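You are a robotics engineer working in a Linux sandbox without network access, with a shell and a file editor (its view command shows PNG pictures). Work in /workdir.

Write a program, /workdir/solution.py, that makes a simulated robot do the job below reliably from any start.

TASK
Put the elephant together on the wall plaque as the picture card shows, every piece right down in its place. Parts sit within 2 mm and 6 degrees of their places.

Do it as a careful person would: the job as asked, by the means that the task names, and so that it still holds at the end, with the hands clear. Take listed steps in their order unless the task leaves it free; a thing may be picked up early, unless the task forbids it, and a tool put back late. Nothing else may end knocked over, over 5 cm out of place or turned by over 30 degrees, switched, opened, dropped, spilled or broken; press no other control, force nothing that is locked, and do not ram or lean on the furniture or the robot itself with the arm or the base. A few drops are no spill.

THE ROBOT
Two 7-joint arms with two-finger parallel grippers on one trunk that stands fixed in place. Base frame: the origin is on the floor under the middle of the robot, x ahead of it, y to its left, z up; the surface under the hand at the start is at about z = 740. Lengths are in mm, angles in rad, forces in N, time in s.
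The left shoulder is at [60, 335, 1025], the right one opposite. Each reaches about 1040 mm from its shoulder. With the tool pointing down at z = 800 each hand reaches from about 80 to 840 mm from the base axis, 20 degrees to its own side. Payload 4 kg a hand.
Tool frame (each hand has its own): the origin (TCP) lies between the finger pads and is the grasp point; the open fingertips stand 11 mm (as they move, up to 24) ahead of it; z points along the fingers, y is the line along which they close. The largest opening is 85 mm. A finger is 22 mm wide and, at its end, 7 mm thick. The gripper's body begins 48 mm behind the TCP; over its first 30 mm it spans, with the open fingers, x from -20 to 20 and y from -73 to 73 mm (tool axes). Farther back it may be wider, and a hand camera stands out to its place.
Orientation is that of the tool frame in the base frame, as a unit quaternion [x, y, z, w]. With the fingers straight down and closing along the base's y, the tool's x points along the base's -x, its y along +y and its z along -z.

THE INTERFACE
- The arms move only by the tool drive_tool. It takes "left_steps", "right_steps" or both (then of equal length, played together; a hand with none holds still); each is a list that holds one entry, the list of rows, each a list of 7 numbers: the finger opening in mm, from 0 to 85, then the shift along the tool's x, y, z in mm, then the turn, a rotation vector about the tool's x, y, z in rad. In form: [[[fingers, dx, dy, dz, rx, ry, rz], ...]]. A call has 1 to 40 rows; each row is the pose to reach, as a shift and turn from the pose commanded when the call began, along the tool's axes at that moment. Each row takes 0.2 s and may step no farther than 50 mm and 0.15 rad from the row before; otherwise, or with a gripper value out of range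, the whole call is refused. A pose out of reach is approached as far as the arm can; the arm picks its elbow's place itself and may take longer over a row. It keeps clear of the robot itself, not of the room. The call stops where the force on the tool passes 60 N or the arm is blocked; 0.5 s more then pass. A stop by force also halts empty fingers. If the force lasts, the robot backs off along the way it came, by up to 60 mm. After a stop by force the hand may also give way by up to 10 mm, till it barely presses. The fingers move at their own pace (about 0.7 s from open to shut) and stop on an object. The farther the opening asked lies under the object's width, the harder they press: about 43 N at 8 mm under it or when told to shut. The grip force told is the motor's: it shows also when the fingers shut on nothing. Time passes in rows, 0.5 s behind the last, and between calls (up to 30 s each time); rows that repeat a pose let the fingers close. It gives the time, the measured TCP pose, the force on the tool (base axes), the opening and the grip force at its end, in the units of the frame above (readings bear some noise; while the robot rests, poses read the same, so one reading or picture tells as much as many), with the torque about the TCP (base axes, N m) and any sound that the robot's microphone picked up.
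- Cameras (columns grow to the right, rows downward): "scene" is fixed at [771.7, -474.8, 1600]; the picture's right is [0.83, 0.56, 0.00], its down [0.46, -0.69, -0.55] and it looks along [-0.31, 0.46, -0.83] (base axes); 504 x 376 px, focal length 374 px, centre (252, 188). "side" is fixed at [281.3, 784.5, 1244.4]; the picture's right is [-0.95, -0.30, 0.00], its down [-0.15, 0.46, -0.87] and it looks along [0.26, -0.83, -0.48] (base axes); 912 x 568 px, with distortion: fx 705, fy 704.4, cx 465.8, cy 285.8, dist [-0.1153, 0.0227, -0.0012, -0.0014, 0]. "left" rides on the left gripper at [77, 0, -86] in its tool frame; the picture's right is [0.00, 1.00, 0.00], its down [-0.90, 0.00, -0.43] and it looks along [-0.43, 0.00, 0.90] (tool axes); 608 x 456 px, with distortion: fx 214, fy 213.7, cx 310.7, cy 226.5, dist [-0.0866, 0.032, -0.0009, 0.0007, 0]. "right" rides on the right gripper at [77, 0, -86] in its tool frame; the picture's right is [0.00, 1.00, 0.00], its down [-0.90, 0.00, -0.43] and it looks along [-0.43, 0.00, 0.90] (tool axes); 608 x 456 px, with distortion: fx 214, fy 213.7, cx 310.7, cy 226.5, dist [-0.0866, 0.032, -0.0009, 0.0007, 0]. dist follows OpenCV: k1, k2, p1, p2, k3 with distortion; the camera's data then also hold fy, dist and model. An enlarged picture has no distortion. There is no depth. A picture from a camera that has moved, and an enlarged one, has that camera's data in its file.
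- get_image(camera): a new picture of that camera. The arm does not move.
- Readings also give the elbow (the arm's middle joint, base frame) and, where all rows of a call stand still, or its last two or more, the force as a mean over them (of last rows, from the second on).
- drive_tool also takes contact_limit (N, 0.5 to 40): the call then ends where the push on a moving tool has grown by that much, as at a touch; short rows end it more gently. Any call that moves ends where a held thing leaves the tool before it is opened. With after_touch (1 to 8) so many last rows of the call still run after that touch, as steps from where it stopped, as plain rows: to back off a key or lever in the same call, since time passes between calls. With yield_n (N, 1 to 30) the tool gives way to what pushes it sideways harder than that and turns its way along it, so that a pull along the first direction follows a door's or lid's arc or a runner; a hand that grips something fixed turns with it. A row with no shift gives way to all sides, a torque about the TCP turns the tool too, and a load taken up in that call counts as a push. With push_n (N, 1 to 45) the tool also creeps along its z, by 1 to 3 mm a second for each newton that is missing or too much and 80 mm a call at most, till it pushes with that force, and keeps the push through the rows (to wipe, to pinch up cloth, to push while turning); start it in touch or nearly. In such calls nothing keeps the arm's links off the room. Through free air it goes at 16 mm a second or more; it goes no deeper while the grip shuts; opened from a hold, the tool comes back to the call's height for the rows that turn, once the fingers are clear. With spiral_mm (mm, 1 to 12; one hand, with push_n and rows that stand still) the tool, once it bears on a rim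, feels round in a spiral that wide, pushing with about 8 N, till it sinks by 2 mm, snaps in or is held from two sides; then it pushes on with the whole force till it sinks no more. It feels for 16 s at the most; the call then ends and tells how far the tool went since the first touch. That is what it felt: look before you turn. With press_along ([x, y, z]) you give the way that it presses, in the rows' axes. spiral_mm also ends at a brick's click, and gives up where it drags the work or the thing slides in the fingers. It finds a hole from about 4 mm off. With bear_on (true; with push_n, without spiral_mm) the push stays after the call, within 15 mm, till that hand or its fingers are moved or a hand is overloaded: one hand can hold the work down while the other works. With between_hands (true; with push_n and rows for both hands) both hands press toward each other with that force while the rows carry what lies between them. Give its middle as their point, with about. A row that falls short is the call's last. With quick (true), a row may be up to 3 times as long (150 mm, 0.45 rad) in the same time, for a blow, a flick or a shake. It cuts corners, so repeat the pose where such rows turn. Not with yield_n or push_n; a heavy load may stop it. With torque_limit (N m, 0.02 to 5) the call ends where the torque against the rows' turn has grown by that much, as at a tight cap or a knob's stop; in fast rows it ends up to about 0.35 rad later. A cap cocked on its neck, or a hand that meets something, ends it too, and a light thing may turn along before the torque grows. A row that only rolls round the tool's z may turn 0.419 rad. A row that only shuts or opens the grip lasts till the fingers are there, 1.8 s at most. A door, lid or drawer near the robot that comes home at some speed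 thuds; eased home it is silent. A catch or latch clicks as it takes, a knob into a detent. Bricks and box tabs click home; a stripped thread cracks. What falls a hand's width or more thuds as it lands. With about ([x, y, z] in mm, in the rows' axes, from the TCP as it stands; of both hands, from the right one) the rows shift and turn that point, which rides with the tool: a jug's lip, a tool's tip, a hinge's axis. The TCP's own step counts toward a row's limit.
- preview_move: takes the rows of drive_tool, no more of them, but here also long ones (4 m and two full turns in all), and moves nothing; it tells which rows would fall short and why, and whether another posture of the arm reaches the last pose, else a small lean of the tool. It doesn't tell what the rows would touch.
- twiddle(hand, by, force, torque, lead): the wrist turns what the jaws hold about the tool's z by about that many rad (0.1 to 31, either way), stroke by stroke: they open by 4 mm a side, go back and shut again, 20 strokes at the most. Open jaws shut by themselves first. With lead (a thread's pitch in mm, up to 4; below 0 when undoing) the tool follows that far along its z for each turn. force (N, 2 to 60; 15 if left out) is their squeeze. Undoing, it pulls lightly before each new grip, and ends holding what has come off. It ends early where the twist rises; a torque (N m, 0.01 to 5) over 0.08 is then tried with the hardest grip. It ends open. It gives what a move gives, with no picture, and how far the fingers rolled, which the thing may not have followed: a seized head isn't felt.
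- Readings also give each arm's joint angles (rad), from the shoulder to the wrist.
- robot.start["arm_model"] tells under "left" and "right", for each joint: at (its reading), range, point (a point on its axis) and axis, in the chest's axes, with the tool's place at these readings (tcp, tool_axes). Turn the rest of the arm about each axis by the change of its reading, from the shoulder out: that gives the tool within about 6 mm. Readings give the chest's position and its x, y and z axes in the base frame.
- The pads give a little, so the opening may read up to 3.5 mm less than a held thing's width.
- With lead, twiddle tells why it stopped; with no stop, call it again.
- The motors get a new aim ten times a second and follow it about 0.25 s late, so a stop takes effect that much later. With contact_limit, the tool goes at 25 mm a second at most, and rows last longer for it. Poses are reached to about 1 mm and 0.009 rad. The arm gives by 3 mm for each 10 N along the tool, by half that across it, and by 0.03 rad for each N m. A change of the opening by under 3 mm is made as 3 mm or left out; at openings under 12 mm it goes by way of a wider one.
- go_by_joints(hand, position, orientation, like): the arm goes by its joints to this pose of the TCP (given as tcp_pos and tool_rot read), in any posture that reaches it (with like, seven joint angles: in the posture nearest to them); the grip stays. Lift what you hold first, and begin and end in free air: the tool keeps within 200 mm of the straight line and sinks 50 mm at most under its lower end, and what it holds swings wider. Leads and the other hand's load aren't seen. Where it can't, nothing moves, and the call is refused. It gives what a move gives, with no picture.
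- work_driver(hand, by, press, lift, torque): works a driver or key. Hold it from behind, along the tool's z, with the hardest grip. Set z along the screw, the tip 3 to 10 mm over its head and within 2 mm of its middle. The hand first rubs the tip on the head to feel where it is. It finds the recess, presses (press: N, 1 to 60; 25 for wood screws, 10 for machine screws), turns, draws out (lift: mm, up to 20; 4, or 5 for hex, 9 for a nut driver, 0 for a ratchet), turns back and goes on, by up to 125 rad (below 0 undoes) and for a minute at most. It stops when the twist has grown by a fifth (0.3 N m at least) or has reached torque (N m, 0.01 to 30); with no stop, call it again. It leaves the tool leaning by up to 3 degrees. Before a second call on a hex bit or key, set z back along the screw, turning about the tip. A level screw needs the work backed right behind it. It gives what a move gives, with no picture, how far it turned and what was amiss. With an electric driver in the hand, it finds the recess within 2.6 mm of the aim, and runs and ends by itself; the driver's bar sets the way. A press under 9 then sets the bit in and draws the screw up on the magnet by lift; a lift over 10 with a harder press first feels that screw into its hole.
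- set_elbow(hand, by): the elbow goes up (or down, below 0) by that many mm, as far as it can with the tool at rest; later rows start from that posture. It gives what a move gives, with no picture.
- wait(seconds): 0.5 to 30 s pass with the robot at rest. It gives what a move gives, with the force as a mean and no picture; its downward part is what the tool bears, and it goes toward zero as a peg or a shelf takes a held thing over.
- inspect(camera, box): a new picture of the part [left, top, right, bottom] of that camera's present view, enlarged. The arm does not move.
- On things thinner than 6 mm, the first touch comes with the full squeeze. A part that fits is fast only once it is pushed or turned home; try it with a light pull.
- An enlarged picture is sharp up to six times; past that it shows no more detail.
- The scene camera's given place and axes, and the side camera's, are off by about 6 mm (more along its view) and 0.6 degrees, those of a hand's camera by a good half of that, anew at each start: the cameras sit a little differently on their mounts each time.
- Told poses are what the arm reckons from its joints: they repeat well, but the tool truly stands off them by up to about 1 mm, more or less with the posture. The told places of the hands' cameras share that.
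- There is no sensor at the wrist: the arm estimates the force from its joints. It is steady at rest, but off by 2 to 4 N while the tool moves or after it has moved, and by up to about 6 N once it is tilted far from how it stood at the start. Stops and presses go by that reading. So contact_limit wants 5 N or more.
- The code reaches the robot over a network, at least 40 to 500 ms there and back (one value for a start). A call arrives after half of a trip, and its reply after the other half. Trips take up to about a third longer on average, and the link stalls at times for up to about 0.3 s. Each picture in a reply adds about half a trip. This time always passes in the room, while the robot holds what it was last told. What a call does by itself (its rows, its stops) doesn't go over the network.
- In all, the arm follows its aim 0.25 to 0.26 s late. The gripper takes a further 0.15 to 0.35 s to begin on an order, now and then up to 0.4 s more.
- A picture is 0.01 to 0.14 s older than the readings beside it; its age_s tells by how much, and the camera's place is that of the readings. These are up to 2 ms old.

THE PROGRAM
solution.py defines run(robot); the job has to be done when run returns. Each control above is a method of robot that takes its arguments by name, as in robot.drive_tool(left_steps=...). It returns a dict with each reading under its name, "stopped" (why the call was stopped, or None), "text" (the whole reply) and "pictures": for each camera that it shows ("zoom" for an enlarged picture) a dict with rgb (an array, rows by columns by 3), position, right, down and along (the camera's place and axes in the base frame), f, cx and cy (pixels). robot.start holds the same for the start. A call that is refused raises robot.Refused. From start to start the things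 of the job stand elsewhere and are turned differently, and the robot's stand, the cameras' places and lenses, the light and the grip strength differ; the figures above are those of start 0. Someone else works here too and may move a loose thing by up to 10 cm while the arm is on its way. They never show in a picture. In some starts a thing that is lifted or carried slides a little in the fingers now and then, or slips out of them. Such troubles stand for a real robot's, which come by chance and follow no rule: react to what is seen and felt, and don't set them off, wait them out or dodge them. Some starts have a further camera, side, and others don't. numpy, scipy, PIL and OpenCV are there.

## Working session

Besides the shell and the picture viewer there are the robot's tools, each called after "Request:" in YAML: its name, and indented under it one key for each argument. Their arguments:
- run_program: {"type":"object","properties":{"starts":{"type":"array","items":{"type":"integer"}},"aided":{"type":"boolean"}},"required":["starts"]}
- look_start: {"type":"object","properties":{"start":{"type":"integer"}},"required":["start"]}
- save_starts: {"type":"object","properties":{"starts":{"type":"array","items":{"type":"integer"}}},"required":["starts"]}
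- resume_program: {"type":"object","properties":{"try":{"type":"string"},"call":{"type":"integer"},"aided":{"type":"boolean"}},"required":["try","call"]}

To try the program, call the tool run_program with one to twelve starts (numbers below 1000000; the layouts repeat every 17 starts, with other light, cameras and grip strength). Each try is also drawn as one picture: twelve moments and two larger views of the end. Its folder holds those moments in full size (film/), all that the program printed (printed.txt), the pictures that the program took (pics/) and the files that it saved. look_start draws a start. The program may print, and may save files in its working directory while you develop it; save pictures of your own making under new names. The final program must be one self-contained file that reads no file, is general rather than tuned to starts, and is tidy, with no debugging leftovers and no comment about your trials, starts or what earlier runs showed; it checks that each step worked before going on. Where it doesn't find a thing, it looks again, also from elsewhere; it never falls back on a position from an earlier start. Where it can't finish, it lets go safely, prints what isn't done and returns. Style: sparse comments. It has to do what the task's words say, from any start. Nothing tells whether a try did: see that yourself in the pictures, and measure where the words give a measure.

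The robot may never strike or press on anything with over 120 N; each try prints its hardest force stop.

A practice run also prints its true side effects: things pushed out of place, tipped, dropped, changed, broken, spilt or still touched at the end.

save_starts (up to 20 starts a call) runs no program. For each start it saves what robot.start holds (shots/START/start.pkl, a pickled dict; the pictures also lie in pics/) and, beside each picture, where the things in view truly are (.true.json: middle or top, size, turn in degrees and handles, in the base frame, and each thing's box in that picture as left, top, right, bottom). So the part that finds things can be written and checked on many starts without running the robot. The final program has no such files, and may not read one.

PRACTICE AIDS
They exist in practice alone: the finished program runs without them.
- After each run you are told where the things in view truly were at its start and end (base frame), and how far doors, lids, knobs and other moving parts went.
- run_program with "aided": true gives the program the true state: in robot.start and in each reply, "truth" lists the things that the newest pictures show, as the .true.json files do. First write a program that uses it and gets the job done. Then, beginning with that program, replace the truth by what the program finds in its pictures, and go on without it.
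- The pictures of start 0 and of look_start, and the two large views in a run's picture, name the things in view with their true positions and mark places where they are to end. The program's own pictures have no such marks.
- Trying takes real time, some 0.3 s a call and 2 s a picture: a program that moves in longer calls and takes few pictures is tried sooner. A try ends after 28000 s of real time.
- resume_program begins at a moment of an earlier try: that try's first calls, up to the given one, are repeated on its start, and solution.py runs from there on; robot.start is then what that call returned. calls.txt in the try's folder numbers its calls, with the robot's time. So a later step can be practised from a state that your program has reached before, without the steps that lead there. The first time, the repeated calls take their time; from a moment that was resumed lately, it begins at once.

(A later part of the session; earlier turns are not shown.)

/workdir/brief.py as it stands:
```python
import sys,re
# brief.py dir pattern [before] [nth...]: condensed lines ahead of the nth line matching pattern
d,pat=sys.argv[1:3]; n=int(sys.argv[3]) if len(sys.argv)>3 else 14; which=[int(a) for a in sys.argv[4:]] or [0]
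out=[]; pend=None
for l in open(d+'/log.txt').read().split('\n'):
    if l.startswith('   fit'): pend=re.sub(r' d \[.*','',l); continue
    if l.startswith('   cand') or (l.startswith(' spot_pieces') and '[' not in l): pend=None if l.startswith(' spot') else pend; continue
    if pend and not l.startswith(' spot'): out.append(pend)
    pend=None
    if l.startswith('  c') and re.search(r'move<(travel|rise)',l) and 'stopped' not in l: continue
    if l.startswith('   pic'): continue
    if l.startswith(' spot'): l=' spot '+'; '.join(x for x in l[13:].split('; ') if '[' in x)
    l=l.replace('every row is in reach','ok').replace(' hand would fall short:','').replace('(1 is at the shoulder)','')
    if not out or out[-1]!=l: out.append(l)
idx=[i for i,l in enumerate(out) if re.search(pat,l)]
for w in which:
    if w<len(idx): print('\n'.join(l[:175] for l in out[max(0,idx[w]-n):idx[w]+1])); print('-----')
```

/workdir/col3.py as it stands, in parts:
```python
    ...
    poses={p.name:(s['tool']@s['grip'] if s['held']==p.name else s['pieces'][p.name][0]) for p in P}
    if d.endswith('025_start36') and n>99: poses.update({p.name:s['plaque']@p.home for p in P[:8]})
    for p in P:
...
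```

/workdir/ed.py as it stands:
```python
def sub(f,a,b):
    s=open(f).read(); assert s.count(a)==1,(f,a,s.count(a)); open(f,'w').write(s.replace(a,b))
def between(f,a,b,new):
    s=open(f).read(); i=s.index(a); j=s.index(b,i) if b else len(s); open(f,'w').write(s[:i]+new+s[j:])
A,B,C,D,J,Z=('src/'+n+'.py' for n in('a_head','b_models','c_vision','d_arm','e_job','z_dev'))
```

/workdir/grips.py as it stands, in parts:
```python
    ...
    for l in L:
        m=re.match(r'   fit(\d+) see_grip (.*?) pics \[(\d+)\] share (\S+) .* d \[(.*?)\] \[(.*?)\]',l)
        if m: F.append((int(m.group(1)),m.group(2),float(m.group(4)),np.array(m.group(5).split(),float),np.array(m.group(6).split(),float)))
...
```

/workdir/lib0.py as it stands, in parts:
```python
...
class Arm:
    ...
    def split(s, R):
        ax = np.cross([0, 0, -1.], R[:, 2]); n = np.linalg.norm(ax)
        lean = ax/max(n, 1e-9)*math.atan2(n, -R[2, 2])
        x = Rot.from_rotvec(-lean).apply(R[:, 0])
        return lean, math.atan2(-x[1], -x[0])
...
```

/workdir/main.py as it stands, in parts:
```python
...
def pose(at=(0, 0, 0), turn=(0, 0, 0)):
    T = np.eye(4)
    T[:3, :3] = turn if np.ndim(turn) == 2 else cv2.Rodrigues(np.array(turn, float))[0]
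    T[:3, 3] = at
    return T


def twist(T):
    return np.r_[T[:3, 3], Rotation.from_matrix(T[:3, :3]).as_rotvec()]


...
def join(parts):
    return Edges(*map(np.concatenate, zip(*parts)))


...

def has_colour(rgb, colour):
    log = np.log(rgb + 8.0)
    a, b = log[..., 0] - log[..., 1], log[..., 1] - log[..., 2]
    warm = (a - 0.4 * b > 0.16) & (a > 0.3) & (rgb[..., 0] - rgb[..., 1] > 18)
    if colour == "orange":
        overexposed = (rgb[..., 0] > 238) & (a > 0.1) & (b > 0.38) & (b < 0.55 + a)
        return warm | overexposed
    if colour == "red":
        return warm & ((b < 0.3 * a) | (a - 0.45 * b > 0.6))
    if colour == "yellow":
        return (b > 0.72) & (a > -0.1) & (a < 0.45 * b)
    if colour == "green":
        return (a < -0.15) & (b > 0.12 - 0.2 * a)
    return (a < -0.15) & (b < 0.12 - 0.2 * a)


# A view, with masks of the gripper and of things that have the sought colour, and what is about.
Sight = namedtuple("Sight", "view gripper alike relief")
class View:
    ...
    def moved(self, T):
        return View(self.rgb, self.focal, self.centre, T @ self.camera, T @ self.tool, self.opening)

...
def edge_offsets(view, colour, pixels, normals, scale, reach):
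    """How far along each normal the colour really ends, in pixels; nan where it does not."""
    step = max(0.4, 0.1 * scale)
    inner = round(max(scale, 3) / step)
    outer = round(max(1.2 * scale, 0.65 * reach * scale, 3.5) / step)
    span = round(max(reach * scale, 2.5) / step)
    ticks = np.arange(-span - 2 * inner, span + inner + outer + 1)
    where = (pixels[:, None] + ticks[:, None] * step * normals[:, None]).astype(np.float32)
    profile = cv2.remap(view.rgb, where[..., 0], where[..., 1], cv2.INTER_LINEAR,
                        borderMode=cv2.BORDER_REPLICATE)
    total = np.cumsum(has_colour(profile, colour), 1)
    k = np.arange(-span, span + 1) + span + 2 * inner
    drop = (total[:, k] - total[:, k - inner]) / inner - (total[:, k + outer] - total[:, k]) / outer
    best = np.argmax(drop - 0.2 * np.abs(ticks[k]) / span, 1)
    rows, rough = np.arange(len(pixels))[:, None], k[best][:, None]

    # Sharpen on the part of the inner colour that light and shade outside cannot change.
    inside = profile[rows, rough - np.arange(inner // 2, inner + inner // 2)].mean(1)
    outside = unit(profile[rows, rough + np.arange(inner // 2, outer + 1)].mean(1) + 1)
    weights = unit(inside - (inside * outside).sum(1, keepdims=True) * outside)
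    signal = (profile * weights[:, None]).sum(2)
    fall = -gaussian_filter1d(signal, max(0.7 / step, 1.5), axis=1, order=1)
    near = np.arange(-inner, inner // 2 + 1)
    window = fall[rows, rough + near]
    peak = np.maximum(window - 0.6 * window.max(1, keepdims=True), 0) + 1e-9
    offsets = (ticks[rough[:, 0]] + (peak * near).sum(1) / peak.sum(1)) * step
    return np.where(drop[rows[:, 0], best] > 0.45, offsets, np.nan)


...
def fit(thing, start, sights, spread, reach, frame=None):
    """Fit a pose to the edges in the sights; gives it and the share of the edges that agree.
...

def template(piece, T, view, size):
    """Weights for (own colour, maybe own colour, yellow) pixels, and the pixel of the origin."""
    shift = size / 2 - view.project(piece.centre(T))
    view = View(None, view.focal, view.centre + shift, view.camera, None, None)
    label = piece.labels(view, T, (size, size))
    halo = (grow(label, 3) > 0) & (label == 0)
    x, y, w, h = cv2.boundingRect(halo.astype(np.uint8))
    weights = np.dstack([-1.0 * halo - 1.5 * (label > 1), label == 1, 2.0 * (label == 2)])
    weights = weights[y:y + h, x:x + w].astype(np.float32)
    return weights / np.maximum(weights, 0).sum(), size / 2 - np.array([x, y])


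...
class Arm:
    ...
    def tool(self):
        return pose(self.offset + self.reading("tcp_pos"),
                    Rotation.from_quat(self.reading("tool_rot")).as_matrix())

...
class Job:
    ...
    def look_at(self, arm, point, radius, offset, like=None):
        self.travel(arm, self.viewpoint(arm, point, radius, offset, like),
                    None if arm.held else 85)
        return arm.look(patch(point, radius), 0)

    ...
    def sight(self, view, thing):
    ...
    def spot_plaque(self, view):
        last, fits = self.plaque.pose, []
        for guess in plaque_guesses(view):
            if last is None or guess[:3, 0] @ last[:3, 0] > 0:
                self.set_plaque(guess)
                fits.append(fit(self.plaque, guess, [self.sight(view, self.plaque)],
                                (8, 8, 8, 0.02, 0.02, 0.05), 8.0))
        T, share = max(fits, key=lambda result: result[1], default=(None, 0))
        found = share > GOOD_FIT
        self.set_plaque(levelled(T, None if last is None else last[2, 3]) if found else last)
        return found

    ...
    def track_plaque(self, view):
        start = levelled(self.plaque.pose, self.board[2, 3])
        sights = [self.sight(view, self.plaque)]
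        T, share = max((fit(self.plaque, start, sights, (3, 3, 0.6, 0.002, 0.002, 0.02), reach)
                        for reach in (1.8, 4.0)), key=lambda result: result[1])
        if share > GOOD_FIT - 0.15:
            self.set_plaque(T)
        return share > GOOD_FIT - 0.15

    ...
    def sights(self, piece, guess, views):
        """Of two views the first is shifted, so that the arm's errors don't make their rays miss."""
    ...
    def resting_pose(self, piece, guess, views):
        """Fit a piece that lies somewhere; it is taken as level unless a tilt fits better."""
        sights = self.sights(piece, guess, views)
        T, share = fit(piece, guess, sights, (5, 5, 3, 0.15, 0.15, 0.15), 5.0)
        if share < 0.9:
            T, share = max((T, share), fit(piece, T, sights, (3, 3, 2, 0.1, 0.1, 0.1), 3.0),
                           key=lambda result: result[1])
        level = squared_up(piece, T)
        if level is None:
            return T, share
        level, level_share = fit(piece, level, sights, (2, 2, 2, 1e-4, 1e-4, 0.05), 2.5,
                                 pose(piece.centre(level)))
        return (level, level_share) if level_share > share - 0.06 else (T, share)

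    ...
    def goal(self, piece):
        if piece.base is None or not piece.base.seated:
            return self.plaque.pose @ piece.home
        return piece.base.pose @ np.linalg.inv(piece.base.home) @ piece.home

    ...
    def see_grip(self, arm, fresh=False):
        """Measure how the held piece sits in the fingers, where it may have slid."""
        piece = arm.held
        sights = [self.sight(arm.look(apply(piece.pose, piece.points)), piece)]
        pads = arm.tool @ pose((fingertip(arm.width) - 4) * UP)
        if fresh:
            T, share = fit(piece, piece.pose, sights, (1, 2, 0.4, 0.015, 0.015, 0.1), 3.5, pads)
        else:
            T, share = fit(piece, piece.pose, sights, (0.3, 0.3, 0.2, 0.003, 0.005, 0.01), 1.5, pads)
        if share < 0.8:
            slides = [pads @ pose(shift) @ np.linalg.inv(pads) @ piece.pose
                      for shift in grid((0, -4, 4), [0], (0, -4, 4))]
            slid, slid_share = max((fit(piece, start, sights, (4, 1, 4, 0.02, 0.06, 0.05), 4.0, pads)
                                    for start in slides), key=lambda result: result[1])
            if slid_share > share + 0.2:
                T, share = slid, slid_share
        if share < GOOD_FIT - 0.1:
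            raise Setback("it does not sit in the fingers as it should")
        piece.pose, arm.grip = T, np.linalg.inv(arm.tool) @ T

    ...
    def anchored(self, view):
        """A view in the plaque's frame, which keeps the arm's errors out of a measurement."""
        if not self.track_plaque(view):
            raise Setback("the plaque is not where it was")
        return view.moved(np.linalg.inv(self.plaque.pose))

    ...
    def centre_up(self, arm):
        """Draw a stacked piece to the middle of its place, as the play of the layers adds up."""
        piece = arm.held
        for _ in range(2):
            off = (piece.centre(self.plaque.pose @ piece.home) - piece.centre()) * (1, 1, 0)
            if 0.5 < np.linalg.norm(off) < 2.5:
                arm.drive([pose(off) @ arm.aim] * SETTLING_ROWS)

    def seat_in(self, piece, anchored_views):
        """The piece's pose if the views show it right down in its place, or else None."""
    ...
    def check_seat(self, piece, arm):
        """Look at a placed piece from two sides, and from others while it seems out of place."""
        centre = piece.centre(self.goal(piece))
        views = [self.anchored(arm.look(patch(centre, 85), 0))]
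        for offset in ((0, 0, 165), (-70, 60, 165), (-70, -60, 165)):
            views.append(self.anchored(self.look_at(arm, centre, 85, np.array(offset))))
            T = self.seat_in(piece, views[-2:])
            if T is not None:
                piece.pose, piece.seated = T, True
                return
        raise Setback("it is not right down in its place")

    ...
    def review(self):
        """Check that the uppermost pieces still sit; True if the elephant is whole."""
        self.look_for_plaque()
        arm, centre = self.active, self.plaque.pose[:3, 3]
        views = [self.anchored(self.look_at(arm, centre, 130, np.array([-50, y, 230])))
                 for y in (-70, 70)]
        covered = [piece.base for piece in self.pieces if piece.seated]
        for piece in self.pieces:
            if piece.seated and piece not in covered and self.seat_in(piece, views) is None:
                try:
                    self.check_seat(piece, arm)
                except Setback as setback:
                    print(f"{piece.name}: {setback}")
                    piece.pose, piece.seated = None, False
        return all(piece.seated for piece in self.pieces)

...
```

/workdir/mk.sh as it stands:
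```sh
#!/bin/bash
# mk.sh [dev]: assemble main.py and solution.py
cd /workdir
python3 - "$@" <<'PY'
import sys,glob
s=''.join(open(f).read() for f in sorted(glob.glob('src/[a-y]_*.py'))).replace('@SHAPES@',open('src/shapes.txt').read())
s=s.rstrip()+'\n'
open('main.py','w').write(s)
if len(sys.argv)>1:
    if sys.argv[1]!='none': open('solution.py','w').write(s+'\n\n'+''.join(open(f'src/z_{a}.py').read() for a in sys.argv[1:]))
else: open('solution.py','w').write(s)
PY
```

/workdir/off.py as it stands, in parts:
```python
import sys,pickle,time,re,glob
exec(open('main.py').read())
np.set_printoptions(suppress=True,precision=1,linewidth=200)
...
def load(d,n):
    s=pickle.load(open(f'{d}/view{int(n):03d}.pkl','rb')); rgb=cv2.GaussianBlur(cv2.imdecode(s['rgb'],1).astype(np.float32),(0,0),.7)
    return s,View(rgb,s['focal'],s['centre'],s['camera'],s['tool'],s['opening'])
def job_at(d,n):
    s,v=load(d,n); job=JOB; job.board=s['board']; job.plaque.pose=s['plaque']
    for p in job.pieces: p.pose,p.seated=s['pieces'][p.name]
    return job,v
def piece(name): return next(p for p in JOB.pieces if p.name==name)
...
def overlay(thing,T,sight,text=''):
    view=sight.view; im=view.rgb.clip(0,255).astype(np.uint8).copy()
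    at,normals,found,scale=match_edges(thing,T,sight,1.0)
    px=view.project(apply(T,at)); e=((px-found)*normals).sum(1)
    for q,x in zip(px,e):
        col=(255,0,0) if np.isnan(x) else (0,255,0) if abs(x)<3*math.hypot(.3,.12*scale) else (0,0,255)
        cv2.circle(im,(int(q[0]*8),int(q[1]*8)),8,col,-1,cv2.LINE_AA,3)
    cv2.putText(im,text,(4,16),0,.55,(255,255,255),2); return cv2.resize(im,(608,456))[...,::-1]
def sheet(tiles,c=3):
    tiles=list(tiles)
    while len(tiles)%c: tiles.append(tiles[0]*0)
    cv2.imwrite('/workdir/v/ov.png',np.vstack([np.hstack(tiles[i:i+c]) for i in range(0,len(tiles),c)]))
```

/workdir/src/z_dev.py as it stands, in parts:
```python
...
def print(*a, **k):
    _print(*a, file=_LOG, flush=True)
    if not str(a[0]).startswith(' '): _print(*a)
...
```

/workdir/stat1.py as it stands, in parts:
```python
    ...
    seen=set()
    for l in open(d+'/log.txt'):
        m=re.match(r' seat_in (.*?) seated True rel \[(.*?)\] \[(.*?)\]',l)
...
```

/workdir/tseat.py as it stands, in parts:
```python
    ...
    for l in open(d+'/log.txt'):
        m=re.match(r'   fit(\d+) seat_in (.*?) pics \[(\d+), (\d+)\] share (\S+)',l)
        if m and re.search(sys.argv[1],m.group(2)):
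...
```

View /workdir/v/col.png

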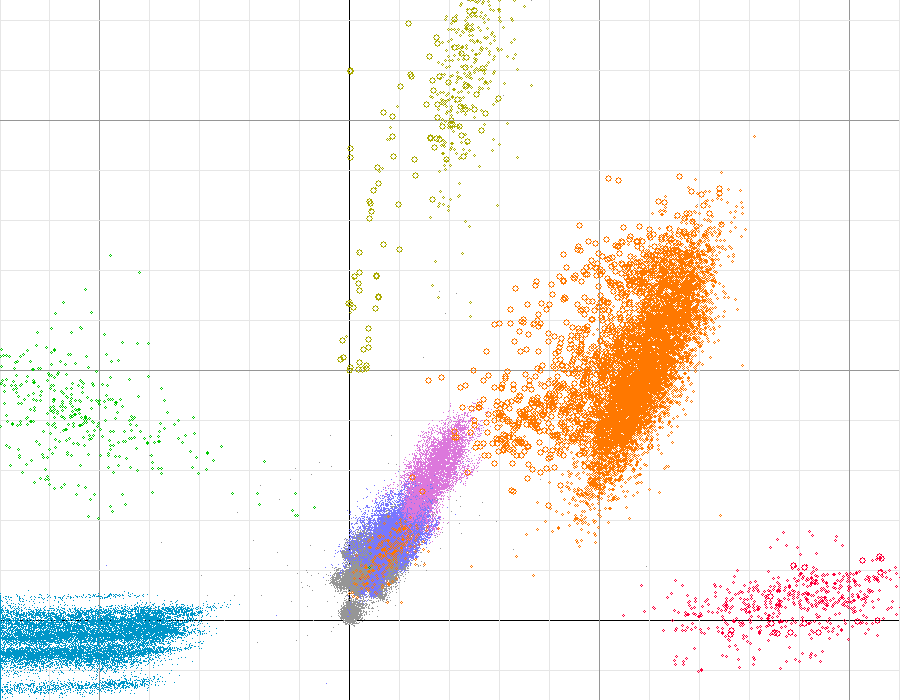

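```bash
cd /workdir && cp main.py main_old.py && cat > e25.py <<'E'
from ed import *
sub(C,'''def has_colour(rgb, colour):
    log''','''def has_colour(rgb, colour, glare=False):
    """Which pixels have the colour; with glare, orange may be as pale as bare wood."""
    log''')
sub(C,'''        overexposed = (rgb[..., 0] > 238) & (a > 0.1) & (b > 0.38) & (b < 0.55 + a)
        return warm | overexposed
''','''        pale = bright & (a + b > 0.47) if glare else (rgb[..., 0] > 238) & (b > 0.38)
        return warm | pale & (a > 0.1) & (b < 0.55 + a)
''')
sub(C,'''    if colour == "orange":
        pale''','''    bright = rgb[..., 0] > 205
    if colour == "orange":
        pale''')
sub(C,'''        return (b > 0.72) & (a > -0.1) & (a < 0.45 * b)
''','''        pale = bright & (b > 0.3 + 3 * np.maximum(a, 0))
        return (pale | (b > 0.68)) & (a > -0.1) & (a < 0.45 * b)
''')
sub(C,'''    total = np.cumsum(has_colour(profile, colour), 1)
    k = np.arange(-span, span + 1) + span + 2 * inner
    drop = (total[:, k] - total[:, k - inner]) / inner - (total[:, k + outer] - total[:, k]) / outer
''','''    k = np.arange(-span, span + 1) + span + 2 * inner
    drop = 0
    for glare in (False, True)[:1 + (colour == "orange")]:
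        total = np.cumsum(has_colour(profile, colour, glare), 1)
        before, after = total[:, k] - total[:, k - inner], total[:, k + outer] - total[:, k]
        drop = np.maximum(drop, before / inner - after / outer)
''')
sub(J,'if 0.5 < np.linalg.norm(off) < 2.5:','if 0.9 < np.linalg.norm(off) < 2.5:')
sub(J,'''        for offset in ((0, 0, 165), (-70, 60, 165), (-70, -60, 165)):
            views.append(self.anchored(self.look_at(arm, centre, 85, np.array(offset))))
            T = self.seat_in(piece, views[-2:])
            if T is not None:
                piece.pose, piece.seated = T, True
                return
''','''        for offset in ((0, 0, 165), (-70, 60, 165), (-70, -60, 165), (60, 0, 165)):
            view = self.anchored(self.look_at(arm, centre, 85, np.array(offset)))
            for earlier in views:
                T = self.seat_in(piece, [earlier, view])
                if T is not None:
                    piece.pose, piece.seated = T, True
                    return
            views.append(view)
''')
sub(J,'covered = [piece.base for piece in self.pieces if piece.seated]','covered = [piece.base for piece in self.pieces if piece.seated or piece.pose is None]')
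E
python3 e25.py && ./mk.sh none && cat > t21.py <<'E'
# replay the seat_in fits of some runs with a given build
import sys
src=open('off.py').read().replace("'main.py'",repr(sys.argv[1])); exec(src)
for d in sys.argv[2:]:
    out=[]
    for l in open(d+'/log.txt'):
        m=re.match(r'   fit(\d+) seat_in (.*?) pics \[(\d+), (\d+)\] share (\S+)',l)
        if not m: continue
        _,v1=load(d,m[3]); job,v2=job_at(d,m[4]); p=piece(m[2])
        if d.endswith('025_start36') and int(m[3])>110:
            for q in job.pieces[:8]: q.pose,q.seated=job.plaque.pose@q.home,True
        vs=[]
        for v in (v1,v2): vs.append(job.anchored(v))
        vs=[v.moved(job.plaque.pose) for v in vs]; goal=job.goal(p)
        T,share=fit(p,goal,job.sights(p,goal,vs),(0.8,0.8,0.6,1e-4,1e-4,0.03),2.0)
        out.append(f"{p.name[:4]} {share:.2f}")
    print(d[5:],' '.join(out[:24]))
E
(python3 t21.py main_old.py runs/025_start36 runs/024_start35 > /tmp/a.txt &  python3 t21.py main.py runs/025_start36 runs/024_start35 > /tmp/b.txt; wait); cat /tmp/a.txt /tmp/b.txt
```

```text
025_start36 tail 0.82 trun 0.92 head 0.91 body 0.93 fron 0.82 hind 0.93 ear 0.84 sadd 0.09 sadd 0.22 sadd 0.39 tail 0.97 trun 0.84 body 0.85 body 0.91 body 0.92 body 0.92 fron 0.53 fron 0.73 hind 0.68 hind 0.77 ear 0.74 tail 0.98 trun 0.95 fron 0.52
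024_start35 tail 0.91 trun 0.90 head 0.97 body 0.99 fron 0.97 hind 0.95 ear 0.97 sadd 0.94 mirr 1.00 tail 0.99 trun 0.91 fron 0.96 hind 0.95 ear 0.60 mirr 0.95
025_start36 tail 0.82 trun 0.92 head 0.92 body 0.99 fron 0.97 hind 0.93 ear 0.84 sadd 0.61 sadd 0.71 sadd 0.80 tail 0.97 trun 0.72 body 0.85 body 0.91 body 0.92 body 0.92 fron 0.93 fron 0.92 hind 0.79 hind 0.84 ear 0.74 tail 0.98 trun 0.92 fron 0.92
024_start35 tail 0.91 trun 0.90 head 0.97 body 0.99 fron 0.97 hind 0.95 ear 0.97 sadd 0.99 mirr 1.00 tail 0.99 trun 0.85 fron 0.94 hind 0.96 ear 0.60 mirr 0.95
```

```bash
cd /workdir && for d in 025_start33 025_start38 024_start30; do python3 brief.py runs/$d 'does not sit' 7; grep -B40 'does not sit' runs/$d/log.txt | grep -E 'see_grip' | tail -10 | cut -c1-20,30-150 | awk 'NR==1'; done
```

```text
 plan saddle cloth right cost 1.5 gcost 0 w 51.6 open 74 pitch 0 target [611.  16. 794.] cpu 0.0
   preview ok
   fit515 resting_pose saddle cloth pics [91, 92] share 0.85 -> [ 635.1 -234.2  748.4] yaw -54.8 tilt 0.0
  c269 t541.3 right move<take n4  at [ 635.7 -234.2  793.5] miss [ 0.1 -0.3  0.2] [0.1 0.1 0.1] w2.7 j567 [0.1 0.9 0.4] o74/74.4 F[-1.5, -0.7, -0.3]
  c270 t543.5 right lower<take n7 [7.0] at [ 635.2 -234.   771.1] miss [-0.4 -0.1 -0.2] [0.1 0.1 0.1] w2.7 j567 [0.1 0.9 0.4] o74/74.4 F[-1.6, -1.4, -0.1]
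  c271 t545.7 right set_fingers<take n5  at [ 635.3 -234.   771.2] miss [-0.2 -0.1 -0.1] [-0.1  0.1  0. ] w2.7 j567 [0.1 0.9 0.4] o43/51.6 F[-1.6, -1.1, -0.1]
   fit525 see_grip_slid saddle cloth pics [93] share 0.46 -> [ 635.  -234.7  791.2] yaw -54.7 tilt 3.3
saddle cloth: it does not sit in the fingers as it should; looking again
-----
   fit516 see_grip sth pics [93] share 0.45 -> [ 635.2 -234.5  791.6] yaw -54.8 tilt 3.6 d [-0.02 -0.13 -1.58] [ 3.56  0.15 -0.02]
 plan mirror boss right cost 4.0 gcost 2.0 w 19.0 open 41 pitch 90 target [ 527. -179.  777.] cpu 0.0
   preview ok
   fit545 resting_pose mirror boss pics [96, 97] share 1.00 -> [ 784.4 -162.2  756.5] yaw -166.5 tilt 90.0
  c294 t631.2 right move<take n4  at [ 772.8 -155.3  804.3] miss [ 0.2 -0.1  0.2] [ 0.2  0.  -0.1] w3.2 j567 [ 0.   0.7 -0. ] o41/40.9 F[-3.1, -3.0, -0.8]
  c295 t633.6 right lower<take n7 [7.0] at [ 772.5 -155.9  782.2] miss [-0.1 -0.7  0.1] [-0.2 -0.   0.3] w3.2 j567 [ 0.   0.6 -0. ] o41/40.9 F[-1.7, -3.4, -2.1]
  c296 t636.3 right set_fingers<take n5  at [ 772.4 -155.3  781.6] miss [-0.2  0.1 -0.5] [-0.4 -0.   0.1] w3.2 j567 [ 0.   0.6 -0. ] o10/18.8 F[-2.4, -2.0, -1.6]
   fit555 see_grip_slid mirror boss pics [98] share 0.50 -> [ 783.3 -162.3  796.2] yaw -166.4 tilt 89.9
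mirror boss: it does not sit in the fingers as it should; looking again
-----
   fit546 see_grip ms pics [98] share 0.33 -> [ 784.  -162.1  802.3] yaw -166.8 tilt 89.9 d [ 0.17 -0.07  0.  ] [-0.09 -0.27 -0.  ]
 plan mirror boss right cost 3.5 gcost 2.0 w 19.0 open 41 pitch 90 target [ 500. -134.  778.] cpu 0.0
   preview ok
   fit346 resting_pose mirror boss pics [87, 88] share 0.93 -> [ 661.8 -316.7  749.3] yaw 5.1 tilt 90.0
  c254 t441.1 right move<take n4  at [ 659.8 -326.9  798.7] miss [ 0.  -0.5  0.2] [ 0.2 -0.1 -0.1] w3.1 j567 [-0.5  0.9  0.5] o41/41.2 F[-1.4, 1.1, -1.1]
  c255 t443.2 right lower<take n7 [7.0] at [ 660.2 -327.   776. ] miss [ 0.4 -0.6 -0.5] [ 0.2 -0.1  0. ] w3.1 j567 [-0.5  0.8  0.5] o41/41.2 F[0.0, 0.9, -0.1]
  c256 t445.5 right set_fingers<take n5  at [ 659.4 -326.8  777. ] miss [-0.5 -0.2  0.6] [-0.2 -0.1  0.1] w3.1 j567 [-0.5  0.8  0.5] o10/18.9 F[-0.5, 0.5, 0.2]
   fit356 see_grip_slid mirror boss pics [89] share 0.50 -> [ 656.9 -316.7  792.1] yaw 5.1 tilt 90.1
mirror boss: it does not sit in the fingers as it should; looking again
-----
   fit347 see_grip ms pics [89] share 0.37 -> [ 661.5 -316.5  803. ] yaw 4.8 tilt 90.0 d [-0.05  0.   -0.06] [ 0.02 -0.25 -0.  ]
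```

```bash
cd /workdir && python3 -c "
import cv2,numpy as np
ims=[cv2.imread(f'runs/{d}/fit{n}.jpg') for d,n in (('025_start33',516),('025_start38',546),('024_start30',347))]
cv2.imwrite('v/e.png',np.hstack(ims))"; grep -h -E 'fit[0-9]+ see_grip ' runs/02[345]_*/log.txt | sed -E 's/.*see_grip (.*) pics.*share ([0-9.]+).*/\1 \2/' | python3 -c "
import sys,collections,numpy as np
R=collections.defaultdict(list)
for l in sys.stdin: *k,v=l.split(); R[' '.join(k)].append(float(v))
for k,v in R.items(): print(k,len(v),np.sort(v)[:8],np.median(v))"
```

```text
tail 83 [0.74 0.76 0.78 0.79 0.8  0.8  0.8  0.8 ] 0.9
trunk 81 [0.12 0.63 0.76 0.81 0.82 0.82 0.86 0.86] 0.97
head 77 [0.08 0.84 0.9  0.91 0.92 0.92 0.93 0.94] 0.98
body 73 [0.7  0.75 0.92 0.93 0.94 0.95 0.95 0.95] 0.98
front leg 72 [0.87 0.88 0.93 0.94 0.96 0.97 0.97 0.97] 1.0
hind leg 72 [0.36 0.54 0.8  0.83 0.84 0.87 0.89 0.89] 0.95
ear 75 [0.93 0.93 0.93 0.94 0.95 0.96 0.96 0.96] 0.99
saddle cloth 79 [0.08 0.11 0.11 0.12 0.12 0.45 0.56 0.56] 0.97
mirror boss 75 [0.33 0.37 0.51 0.6  0.63 0.66 0.67 0.7 ] 0.98
```

View /workdir/v/e.png

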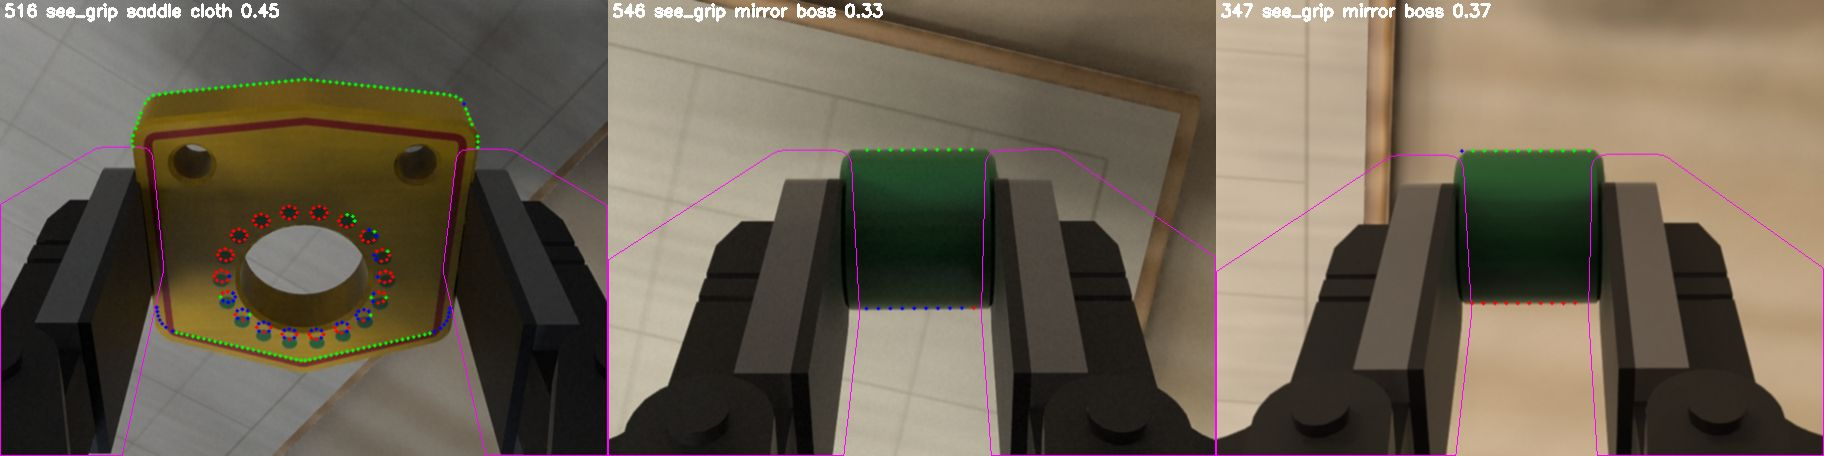

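```bash
cd /workdir && cat > t22.py <<'E'
exec(open('off.py').read())
def line(d,n,pts):
    s,v=load(d,n); sx=v.rgb.shape[1]/608
    for x,y in pts:
        r=v.rgb[int(y*sx),int(x*sx)]; l=np.log(r+8); print((x,y),r.round().astype(int),f"{l[0]-l[1]:.2f},{l[1]-l[2]:.2f}",end=' | ')
    print()
line('runs/025_start33',93,[(305,y) for y in (95,112,122,140,170,200,345,355,363,369,380)]+[(200,260),(400,280),(200,320)])
line('runs/025_start38',98,[(310,y) for y in (160,200,240,270,290,300,305,315)])
line('runs/024_start30',89,[(310,y) for y in (160,200,240,270,285,295,300,315)])
E
python3 t22.py; grep -E 'see_grip saddle cloth.*share 0\.[0-7]' runs/02[345]_*/log.txt | cut -c1-140
```

```text
(305, 95) [105  81  28] 0.24,0.90 | (305, 112) [111  88  21] 0.22,1.19 | (305, 122) [81 26 23] 0.96,0.07 | (305, 140) [100  80  21] 0.21,1.10 | (305, 170) [82 68 21] 0.17,0.96 | (305, 200) [62 50 22] 0.19,0.65 | (305, 345) [148 122  44] 0.18,0.92 | (305, 355) [148 121  42] 0.19,0.95 | (305, 363) [112  45  42] 0.81,0.06 | (305, 369) [147 125  59] 0.15,0.69 | (305, 380) [124 125 122] -0.01,0.02 | (200, 260) [60 51 32] 0.13,0.39 | (400, 280) [66 54 25] 0.18,0.64 | (200, 320) [149 123  47] 0.18,0.87 | 
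(310, 160) [41 76 43] -0.53,0.49 | (310, 200) [28 56 34] -0.57,0.43 | (310, 240) [13 30 15] -0.57,0.49 | (310, 270) [19 29 20] -0.31,0.29 | (310, 290) [31 42 28] -0.23,0.32 | (310, 300) [44 51 35] -0.12,0.30 | (310, 305) [74 78 61] -0.05,0.21 | (310, 315) [177 169 150] 0.04,0.11 | 
(310, 160) [51 88 47] -0.48,0.55 | (310, 200) [33 60 34] -0.50,0.47 | (310, 240) [14 30 14] -0.56,0.54 | (310, 270) [18 27 16] -0.31,0.37 | (310, 285) [27 33 22] -0.15,0.32 | (310, 295) [44 48 33] -0.08,0.32 | (310, 300) [84 80 56] 0.05,0.31 | (310, 315) [194 168 137] 0.14,0.20 | 
runs/023_start19/log.txt:   fit298 see_grip saddle cloth pics [83] share 0.56 -> [ 677.9 -205.   792.1] yaw -131.9 tilt 3.5 d [ 0.78  0.48 -
runs/023_start19/log.txt:   fit310 see_grip saddle cloth pics [85] share 0.60 -> [610.7  65.6 793. ] yaw -89.9 tilt 0.2 d [-0.01  0.28  0.25
runs/023_start21/log.txt:   fit441 see_grip saddle cloth pics [95] share 0.11 -> [610.9 114.9 793.2] yaw -90.9 tilt 0.3 d [0.05 0.18 0.05] [
runs/023_start21/log.txt:   fit453 see_grip saddle cloth pics [97] share 0.79 -> [610.6 114.8 785.8] yaw -90.5 tilt 0.2 d [ 0.03  0.02 -0.06
runs/023_start22/log.txt:   fit1008 see_grip saddle cloth pics [126] share 0.12 -> [610.4  13.7 792.3] yaw -89.5 tilt 0.5 d [-0.06 -0.11  0.
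runs/023_start26/log.txt:   fit353 see_grip saddle cloth pics [90] share 0.59 -> [ 661.2 -290.5  791.8] yaw -133.9 tilt 3.2 d [-0.04  0.19 -
runs/023_start26/log.txt:   fit365 see_grip saddle cloth pics [92] share 0.61 -> [609.   14.4 793.3] yaw -89.8 tilt 0.1 d [-0.03  0.1   0.09
runs/023_start27/log.txt:   fit296 see_grip saddle cloth pics [81] share 0.66 -> [ 669.4 -251.5  792.3] yaw 5.1 tilt 3.9 d [-0.06  0.55 -0.5
runs/023_start27/log.txt:   fit308 see_grip saddle cloth pics [83] share 0.63 -> [610.6  15.  793.4] yaw -90.1 tilt 0.2 d [-0.04  0.06  0.  
runs/023_start27/log.txt:   fit320 see_grip saddle cloth pics [85] share 0.67 -> [610.1  15.6 785.5] yaw -90.1 tilt 0.3 d [0.01 0.07 0.07] [
runs/024_start28/log.txt:   fit344 see_grip saddle cloth pics [87] share 0.08 -> [609.6  14.4 793.4] yaw -90.4 tilt 0.2 d [-0.39 -0.2   0.03
runs/024_start31/log.txt:   fit377 see_grip saddle cloth pics [84] share 0.64 -> [ 662.3 -250.8  790.8] yaw 48.1 tilt 2.8 d [ 0.37 -0.13 -1.
runs/024_start31/log.txt:   fit389 see_grip saddle cloth pics [86] share 0.79 -> [609.5  15.2 792.4] yaw -90.3 tilt 0.3 d [ 0.04 -0.1   0.02
runs/024_start33/log.txt:   fit781 see_grip saddle cloth pics [102] share 0.56 -> [ 635.8 -234.2  791.9] yaw -54.4 tilt 3.8 d [-0.07  0.14 -
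runs/024_start33/log.txt:   fit793 see_grip saddle cloth pics [104] share 0.62 -> [610.7  14.3 792.5] yaw -90.3 tilt 0.1 d [-0.01  0.1   0.1
runs/024_start33/log.txt:   fit805 see_grip saddle cloth pics [106] share 0.64 -> [610.7  15.2 785.6] yaw -90.3 tilt 0.2 d [0.02 0.08 0.08] 
runs/024_start44/log.txt:   fit325 see_grip saddle cloth pics [82] share 0.77 -> [ 702.1 -189.3  792.5] yaw 19.0 tilt 2.9 d [ 0.18 -0.46 -1.
runs/024_start44/log.txt:   fit337 see_grip saddle cloth pics [84] share 0.11 -> [611.2  14.2 793. ] yaw -90.7 tilt 0.1 d [-0.5  -0.03 -0.03
runs/024_start44/log.txt:   fit349 see_grip saddle cloth pics [86] share 0.78 -> [610.8  14.3 786.3] yaw -90.1 tilt 0.1 d [0.   0.02 0.  ] [
runs/025_start33/log.txt:   fit516 see_grip saddle cloth pics [93] share 0.45 -> [ 635.2 -234.5  791.6] yaw -54.8 tilt 3.6 d [-0.02 -0.13 -1
runs/025_start33/log.txt:   fit652 see_grip saddle cloth pics [105] share 0.68 -> [511.  225.9 791.8] yaw -55.0 tilt 4.2 d [-0.06 -0.01 -1.3
runs/025_start33/log.txt:   fit664 see_grip saddle cloth pics [107] share 0.66 -> [610.3  16.5 793.4] yaw -89.4 tilt 0.3 d [-0.    0.06  0.0
runs/025_start36/log.txt:   fit326 see_grip saddle cloth pics [88] share 0.61 -> [ 678.1 -203.8  791.5] yaw -130.9 tilt 4.0 d [ 0.66  0.75 -
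runs/025_start36/log.txt:   fit338 see_grip saddle cloth pics [90] share 0.59 -> [609.6  64.5 794.1] yaw -90.2 tilt 0.2 d [-0.02  0.25  0.28
runs/025_start38/log.txt:   fit401 see_grip saddle cloth pics [86] share 0.12 -> [611.1 114.7 793.1] yaw -89.3 tilt 0.2 d [-0.25  0.29  0.02
runs/025_start38/log.txt:   fit413 see_grip saddle cloth pics [88] share 0.76 -> [610.5 114.6 785.7] yaw -89.6 tilt 0.2 d [ 0.05  0.04 -0.01
```

```bash
cd /workdir && cat > e26.py <<'E'
from ed import *
between(C,'def has_colour','# A view, with masks','''def has_colour(rgb, colour, faded=False):
    """Which pixels have the colour; faded lets in what glare or sheen makes of it."""
    log = np.log(rgb + 8.0)
    a, b = log[..., 0] - log[..., 1], log[..., 1] - log[..., 2]
    warm = (a - 0.4 * b > 0.16) & (a > 0.3) & (rgb[..., 0] - rgb[..., 1] > 18)
    bright = rgb[..., 0] > 205
    if colour == "orange":
        pale = bright & (a + b > 0.47) if faded else (rgb[..., 0] > 238) & (b > 0.38)
        return warm | pale & (a > 0.1) & (b < 0.55 + a)
    if colour == "red":
        return warm & ((b < 0.3 * a) | (a - 0.45 * b > 0.6))
    if colour == "yellow":
        pale = b > 0.36 if faded else bright & (b > 0.3 + 3 * np.maximum(a, 0))
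        return (pale | (b > 0.68)) & (a > -0.1) & (a < 0.45 * b)
    if colour == "green":
        return (a < (0.25 * b - 0.1 if faded else -0.15)) & (b > 0.12 - 0.2 * a)
    return (a < -0.15) & (b < 0.12 - 0.2 * a)


''')
sub(C,'''    for glare in (False, True)[:1 + (colour == "orange")]:
        total = np.cumsum(has_colour(profile, colour, glare), 1)
''','''    for faded in (False, True):
        total = np.cumsum(has_colour(profile, colour, faded), 1)
''')
E
python3 e26.py && ./mk.sh none && cat > t23.py <<'E'
# replay in-hand fits
import sys,collections
src=open('off.py').read().replace("'main.py'",repr(sys.argv[1])); exec(src)
names=sys.argv[2].split(','); R=collections.defaultdict(list)
class FakeArm:
    def look(self,*a): return self.view
for d in sys.argv[3:]:
    fresh=False
    for l in open(d+'/log.txt'):
        if 'set_fingers<take' in l: fresh=True
        m=re.match(r'   fit(\d+) see_grip (.*?) pics \[(\d+)\] share (\S+)',l)
        if not m: continue
        was,fresh=fresh,False
        if not any(m[2].startswith(n) for n in names): continue
        s,v=load(d,m[3]); job,v=job_at(d,m[3]); p=piece(m[2])
        if was: arm=FakeArm(); arm.grip=s['grip']
        arm.view,arm.tool,arm.width,arm.held=v,s['tool'],s['width'],p; p.pose=start=arm.tool@arm.grip
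        try: job.see_grip(arm,was); ok=1
        except Setback: ok=0
        sh=fit(p,p.pose,[job.sight(v,p)],(1e-3,)*3+(1e-5,)*3,1.0)[1]
        ch=twist(np.linalg.inv(start)@p.pose)
        R[p.name].append((round(sh,2),d[5:],int(m[3]),int(was),ok,round(float(np.linalg.norm(ch[:3])),1),round(math.degrees(np.linalg.norm(ch[3:5])),1)))
for k,v in R.items():
    a=np.array([(x[0],x[5],x[6]) for x in v]); print(k,len(v),f'mean share {a[:,0].mean():.3f} refused',sum(not x[4] for x in v),'tilts>1.5:',(a[:,2]>1.5).sum(),'shifts>2',(a[:,1]>2).sum()); print('   ',*[tuple(map(lambda q: float(q) if isinstance(q,np.floating) else q,x)) for x in sorted(v)[:4]])
E
(timeout 570 python3 t23.py main_old.py saddle,mirror runs/02[345]_* > /tmp/a.txt 2>&1 &  timeout 570 python3 t23.py main.py saddle,mirror runs/02[345]_* > /tmp/b.txt 2>&1; wait); cat /tmp/a.txt /tmp/b.txt
```

```text
saddle cloth 79 mean share 0.903 refused 1 tilts>1.5: 19 shifts>2 5
    (0.55, '023_start19', 83, 1, 1, 1.0, 3.5) (0.56, '024_start33', 102, 1, 1, 1.0, 3.8) (0.59, '023_start26', 90, 1, 1, 0.8, 3.2) (0.59, '025_start33', 93, 1, 0, 0.0, 0.0)
mirror boss 75 mean share 0.931 refused 2 tilts>1.5: 3 shifts>2 0
    (0.37, '024_start30', 89, 1, 0, 0.0, 0.0) (0.37, '025_start38', 98, 1, 0, 0.0, 0.0) (0.63, '025_start38', 104, 1, 1, 0.9, 3.1) (0.66, '024_start32', 96, 0, 1, 0.1, 0.0)
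saddle cloth 79 mean share 0.979 refused 0 tilts>1.5: 5 shifts>2 5
    (0.81, '024_start31', 86, 0, 1, 0.1, 0.1) (0.81, '024_start31', 88, 0, 1, 0.0, 0.0) (0.82, '025_start37', 85, 1, 1, 1.1, 3.1) (0.83, '024_start31', 84, 1, 1, 1.1, 3.3)
mirror boss 75 mean share 0.967 refused 0 tilts>1.5: 4 shifts>2 0
    (0.62, '025_start33', 114, 1, 1, 0.5, 2.0) (0.67, '025_start38', 98, 1, 1, 0.1, 0.1) (0.7, '024_start33', 111, 1, 1, 0.7, 3.7) (0.7, '025_start38', 109, 1, 1, 0.3, 0.3)
```

```bash
cd /workdir && cat > e27.py <<'E'
from ed import *
sub(J,'''            T, share = fit(piece, piece.pose, sights, (1, 2, 0.4, 0.015, 0.015, 0.1), 3.5, pads)
''','''            T, share = best_fit(fit(piece, piece.pose, sights, (1, 2, 0.4, 0.015, 0.015, 0.1),
                                    reach, pads) for reach in (1.5, 3.5))
''')
sub(J,'''            slid, slid_share = max((fit(piece, start, sights, (4, 1, 4, 0.02, 0.06, 0.05), 4.0, pads)
                                    for start in slides), key=lambda result: result[1])
''','''            slid, slid_share = best_fit(fit(piece, start, sights, (4, 1, 4, 0.02, 0.06, 0.05),
                                            4.0, pads) for start in slides)
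''')
sub(J,'''        T, share = max(fits, key=lambda result: result[1], default=(None, 0))
''','''        T, share = best_fit(fits)
''')
sub(J,'''        T, share = max((fit(self.plaque, start, sights, (3, 3, 0.6, 0.002, 0.002, 0.02), reach)
                        for reach in (1.8, 4.0)), key=lambda result: result[1])
''','''        T, share = best_fit(fit(self.plaque, start, sights, (3, 3, 0.6, 0.002, 0.002, 0.02), reach)
                            for reach in (1.8, 4.0))
''')
sub(J,'''            T, share = max((T, share), fit(piece, T, sights, (3, 3, 2, 0.1, 0.1, 0.1), 3.0),
                           key=lambda result: result[1])
''','''            T, share = best_fit([(T, share), fit(piece, T, sights, (3, 3, 2, 0.1, 0.1, 0.1), 3.0)])
''')
sub(C,'''def template(piece''','''def best_fit(fits):
    return max(fits, key=lambda result: result[1], default=(None, 0))


def template(piece''')
E
python3 e27.py && ./mk.sh none && cat >> t23.py <<'E'
    print('   tilted',[x[1:3]+x[5:] for x in v if x[6]>1.5])
E
(timeout 570 python3 t23.py main.py saddle,mirror runs/02[345]_* > /tmp/a.txt 2>&1 &  timeout 570 python3 t23.py main.py tail,hind,trunk runs/02[45]_* > /tmp/b.txt 2>&1; wait); cat /tmp/a.txt /tmp/b.txt; grep -h -E 'see_grip (tail|hind|trunk)' runs/02[45]_*/log.txt | sed -E 's/.*see_grip (.*) pics.*share ([0-9.]+).*/\1 \2/' | awk '{s[$1]+=$NF;n[$1]++} END{for(k in s) print k,s[k]/n[k]}'
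```

```text
saddle cloth 79 mean share 0.987 refused 0 tilts>1.5: 2 shifts>2 5
    (0.89, '024_start30', 81, 0, 1, 0.1, 0.1) (0.89, '024_start31', 88, 0, 1, 0.1, 0.1) (0.92, '025_start36', 99, 0, 1, 0.1, 0.2) (0.94, '025_start37', 89, 0, 1, 0.1, 0.1)
   tilted [('023_start21', 95, 4.7, 2.1), ('025_start38', 86, 4.9, 2.1)]
mirror boss 75 mean share 0.968 refused 0 tilts>1.5: 3 shifts>2 0
    (0.67, '025_start38', 98, 1, 1, 0.1, 0.0) (0.68, '025_start33', 114, 1, 1, 0.5, 0.8) (0.7, '024_start33', 111, 1, 1, 0.7, 3.7) (0.7, '025_start38', 109, 1, 1, 0.3, 0.3)
   tilted [('024_start33', 111, 0.7, 3.7), ('024_start33', 113, 2.0, 3.3), ('025_start38', 104, 0.9, 3.5)]
tail 45 mean share 0.909 refused 0 tilts>1.5: 0 shifts>2 0
    (0.77, '025_start36', 15, 1, 1, 0.3, 0.3) (0.78, '025_start38', 15, 1, 1, 0.6, 0.1) (0.79, '024_start29', 19, 0, 1, 0.1, 0.1) (0.79, '025_start33', 20, 1, 1, 0.2, 0.3)
   tilted []
trunk 43 mean share 0.954 refused 0 tilts>1.5: 1 shifts>2 1
    (0.77, '024_start32', 30, 0, 1, 0.1, 0.1) (0.81, '024_start32', 26, 1, 1, 1.1, 0.5) (0.85, '024_start30', 29, 0, 1, 0.1, 0.1) (0.86, '024_start32', 28, 0, 1, 0.3, 0.2)
   tilted [('025_start38', 26, 2.3, 2.3)]
hind leg 42 mean share 0.950 refused 0 tilts>1.5: 2 shifts>2 2
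    (0.84, '024_start32', 64, 0, 1, 0.0, 0.1) (0.87, '024_start33', 88, 0, 1, 0.1, 0.1) (0.88, '025_start33', 74, 1, 1, 0.4, 0.2) (0.89, '024_start32', 66, 0, 1, 0.1, 0.1)
   tilted [('025_start33', 76, 3.4, 4.7), ('025_start38', 68, 3.1, 4.6)]
tail 0.908667
hind 0.925714
trunk 0.945814
```

```bash
cd /workdir && cat > t24.py <<'E'
exec(open('off.py').read())
tiles=[]
class FakeArm:
    def look(self,*a): return self.view
for d,n,fresh in (('024_start33',111,1),('025_start33',114,1),('025_start38',104,1),('025_start33',76,0),('025_start38',26,0),('025_start38',86,0)):
    s,v=load('runs/'+d,n); job,v=job_at('runs/'+d,n); p=piece(s['held']); arm=FakeArm()
    arm.grip,arm.view,arm.tool,arm.width,arm.held=s['grip'],v,s['tool'],s['width'],p; p.pose=start=arm.tool@arm.grip
    job.see_grip(arm,fresh); ch=twist(np.linalg.inv(s['tool'])@p.pose@np.linalg.inv(start)@s['tool'])
    tiles.append(overlay(p,p.pose,job.sight(v,p),f'{d} {n} {np.degrees(ch[3:])}'))
sheet(tiles)
E
python3 t24.py
```

```text
(no output)
```

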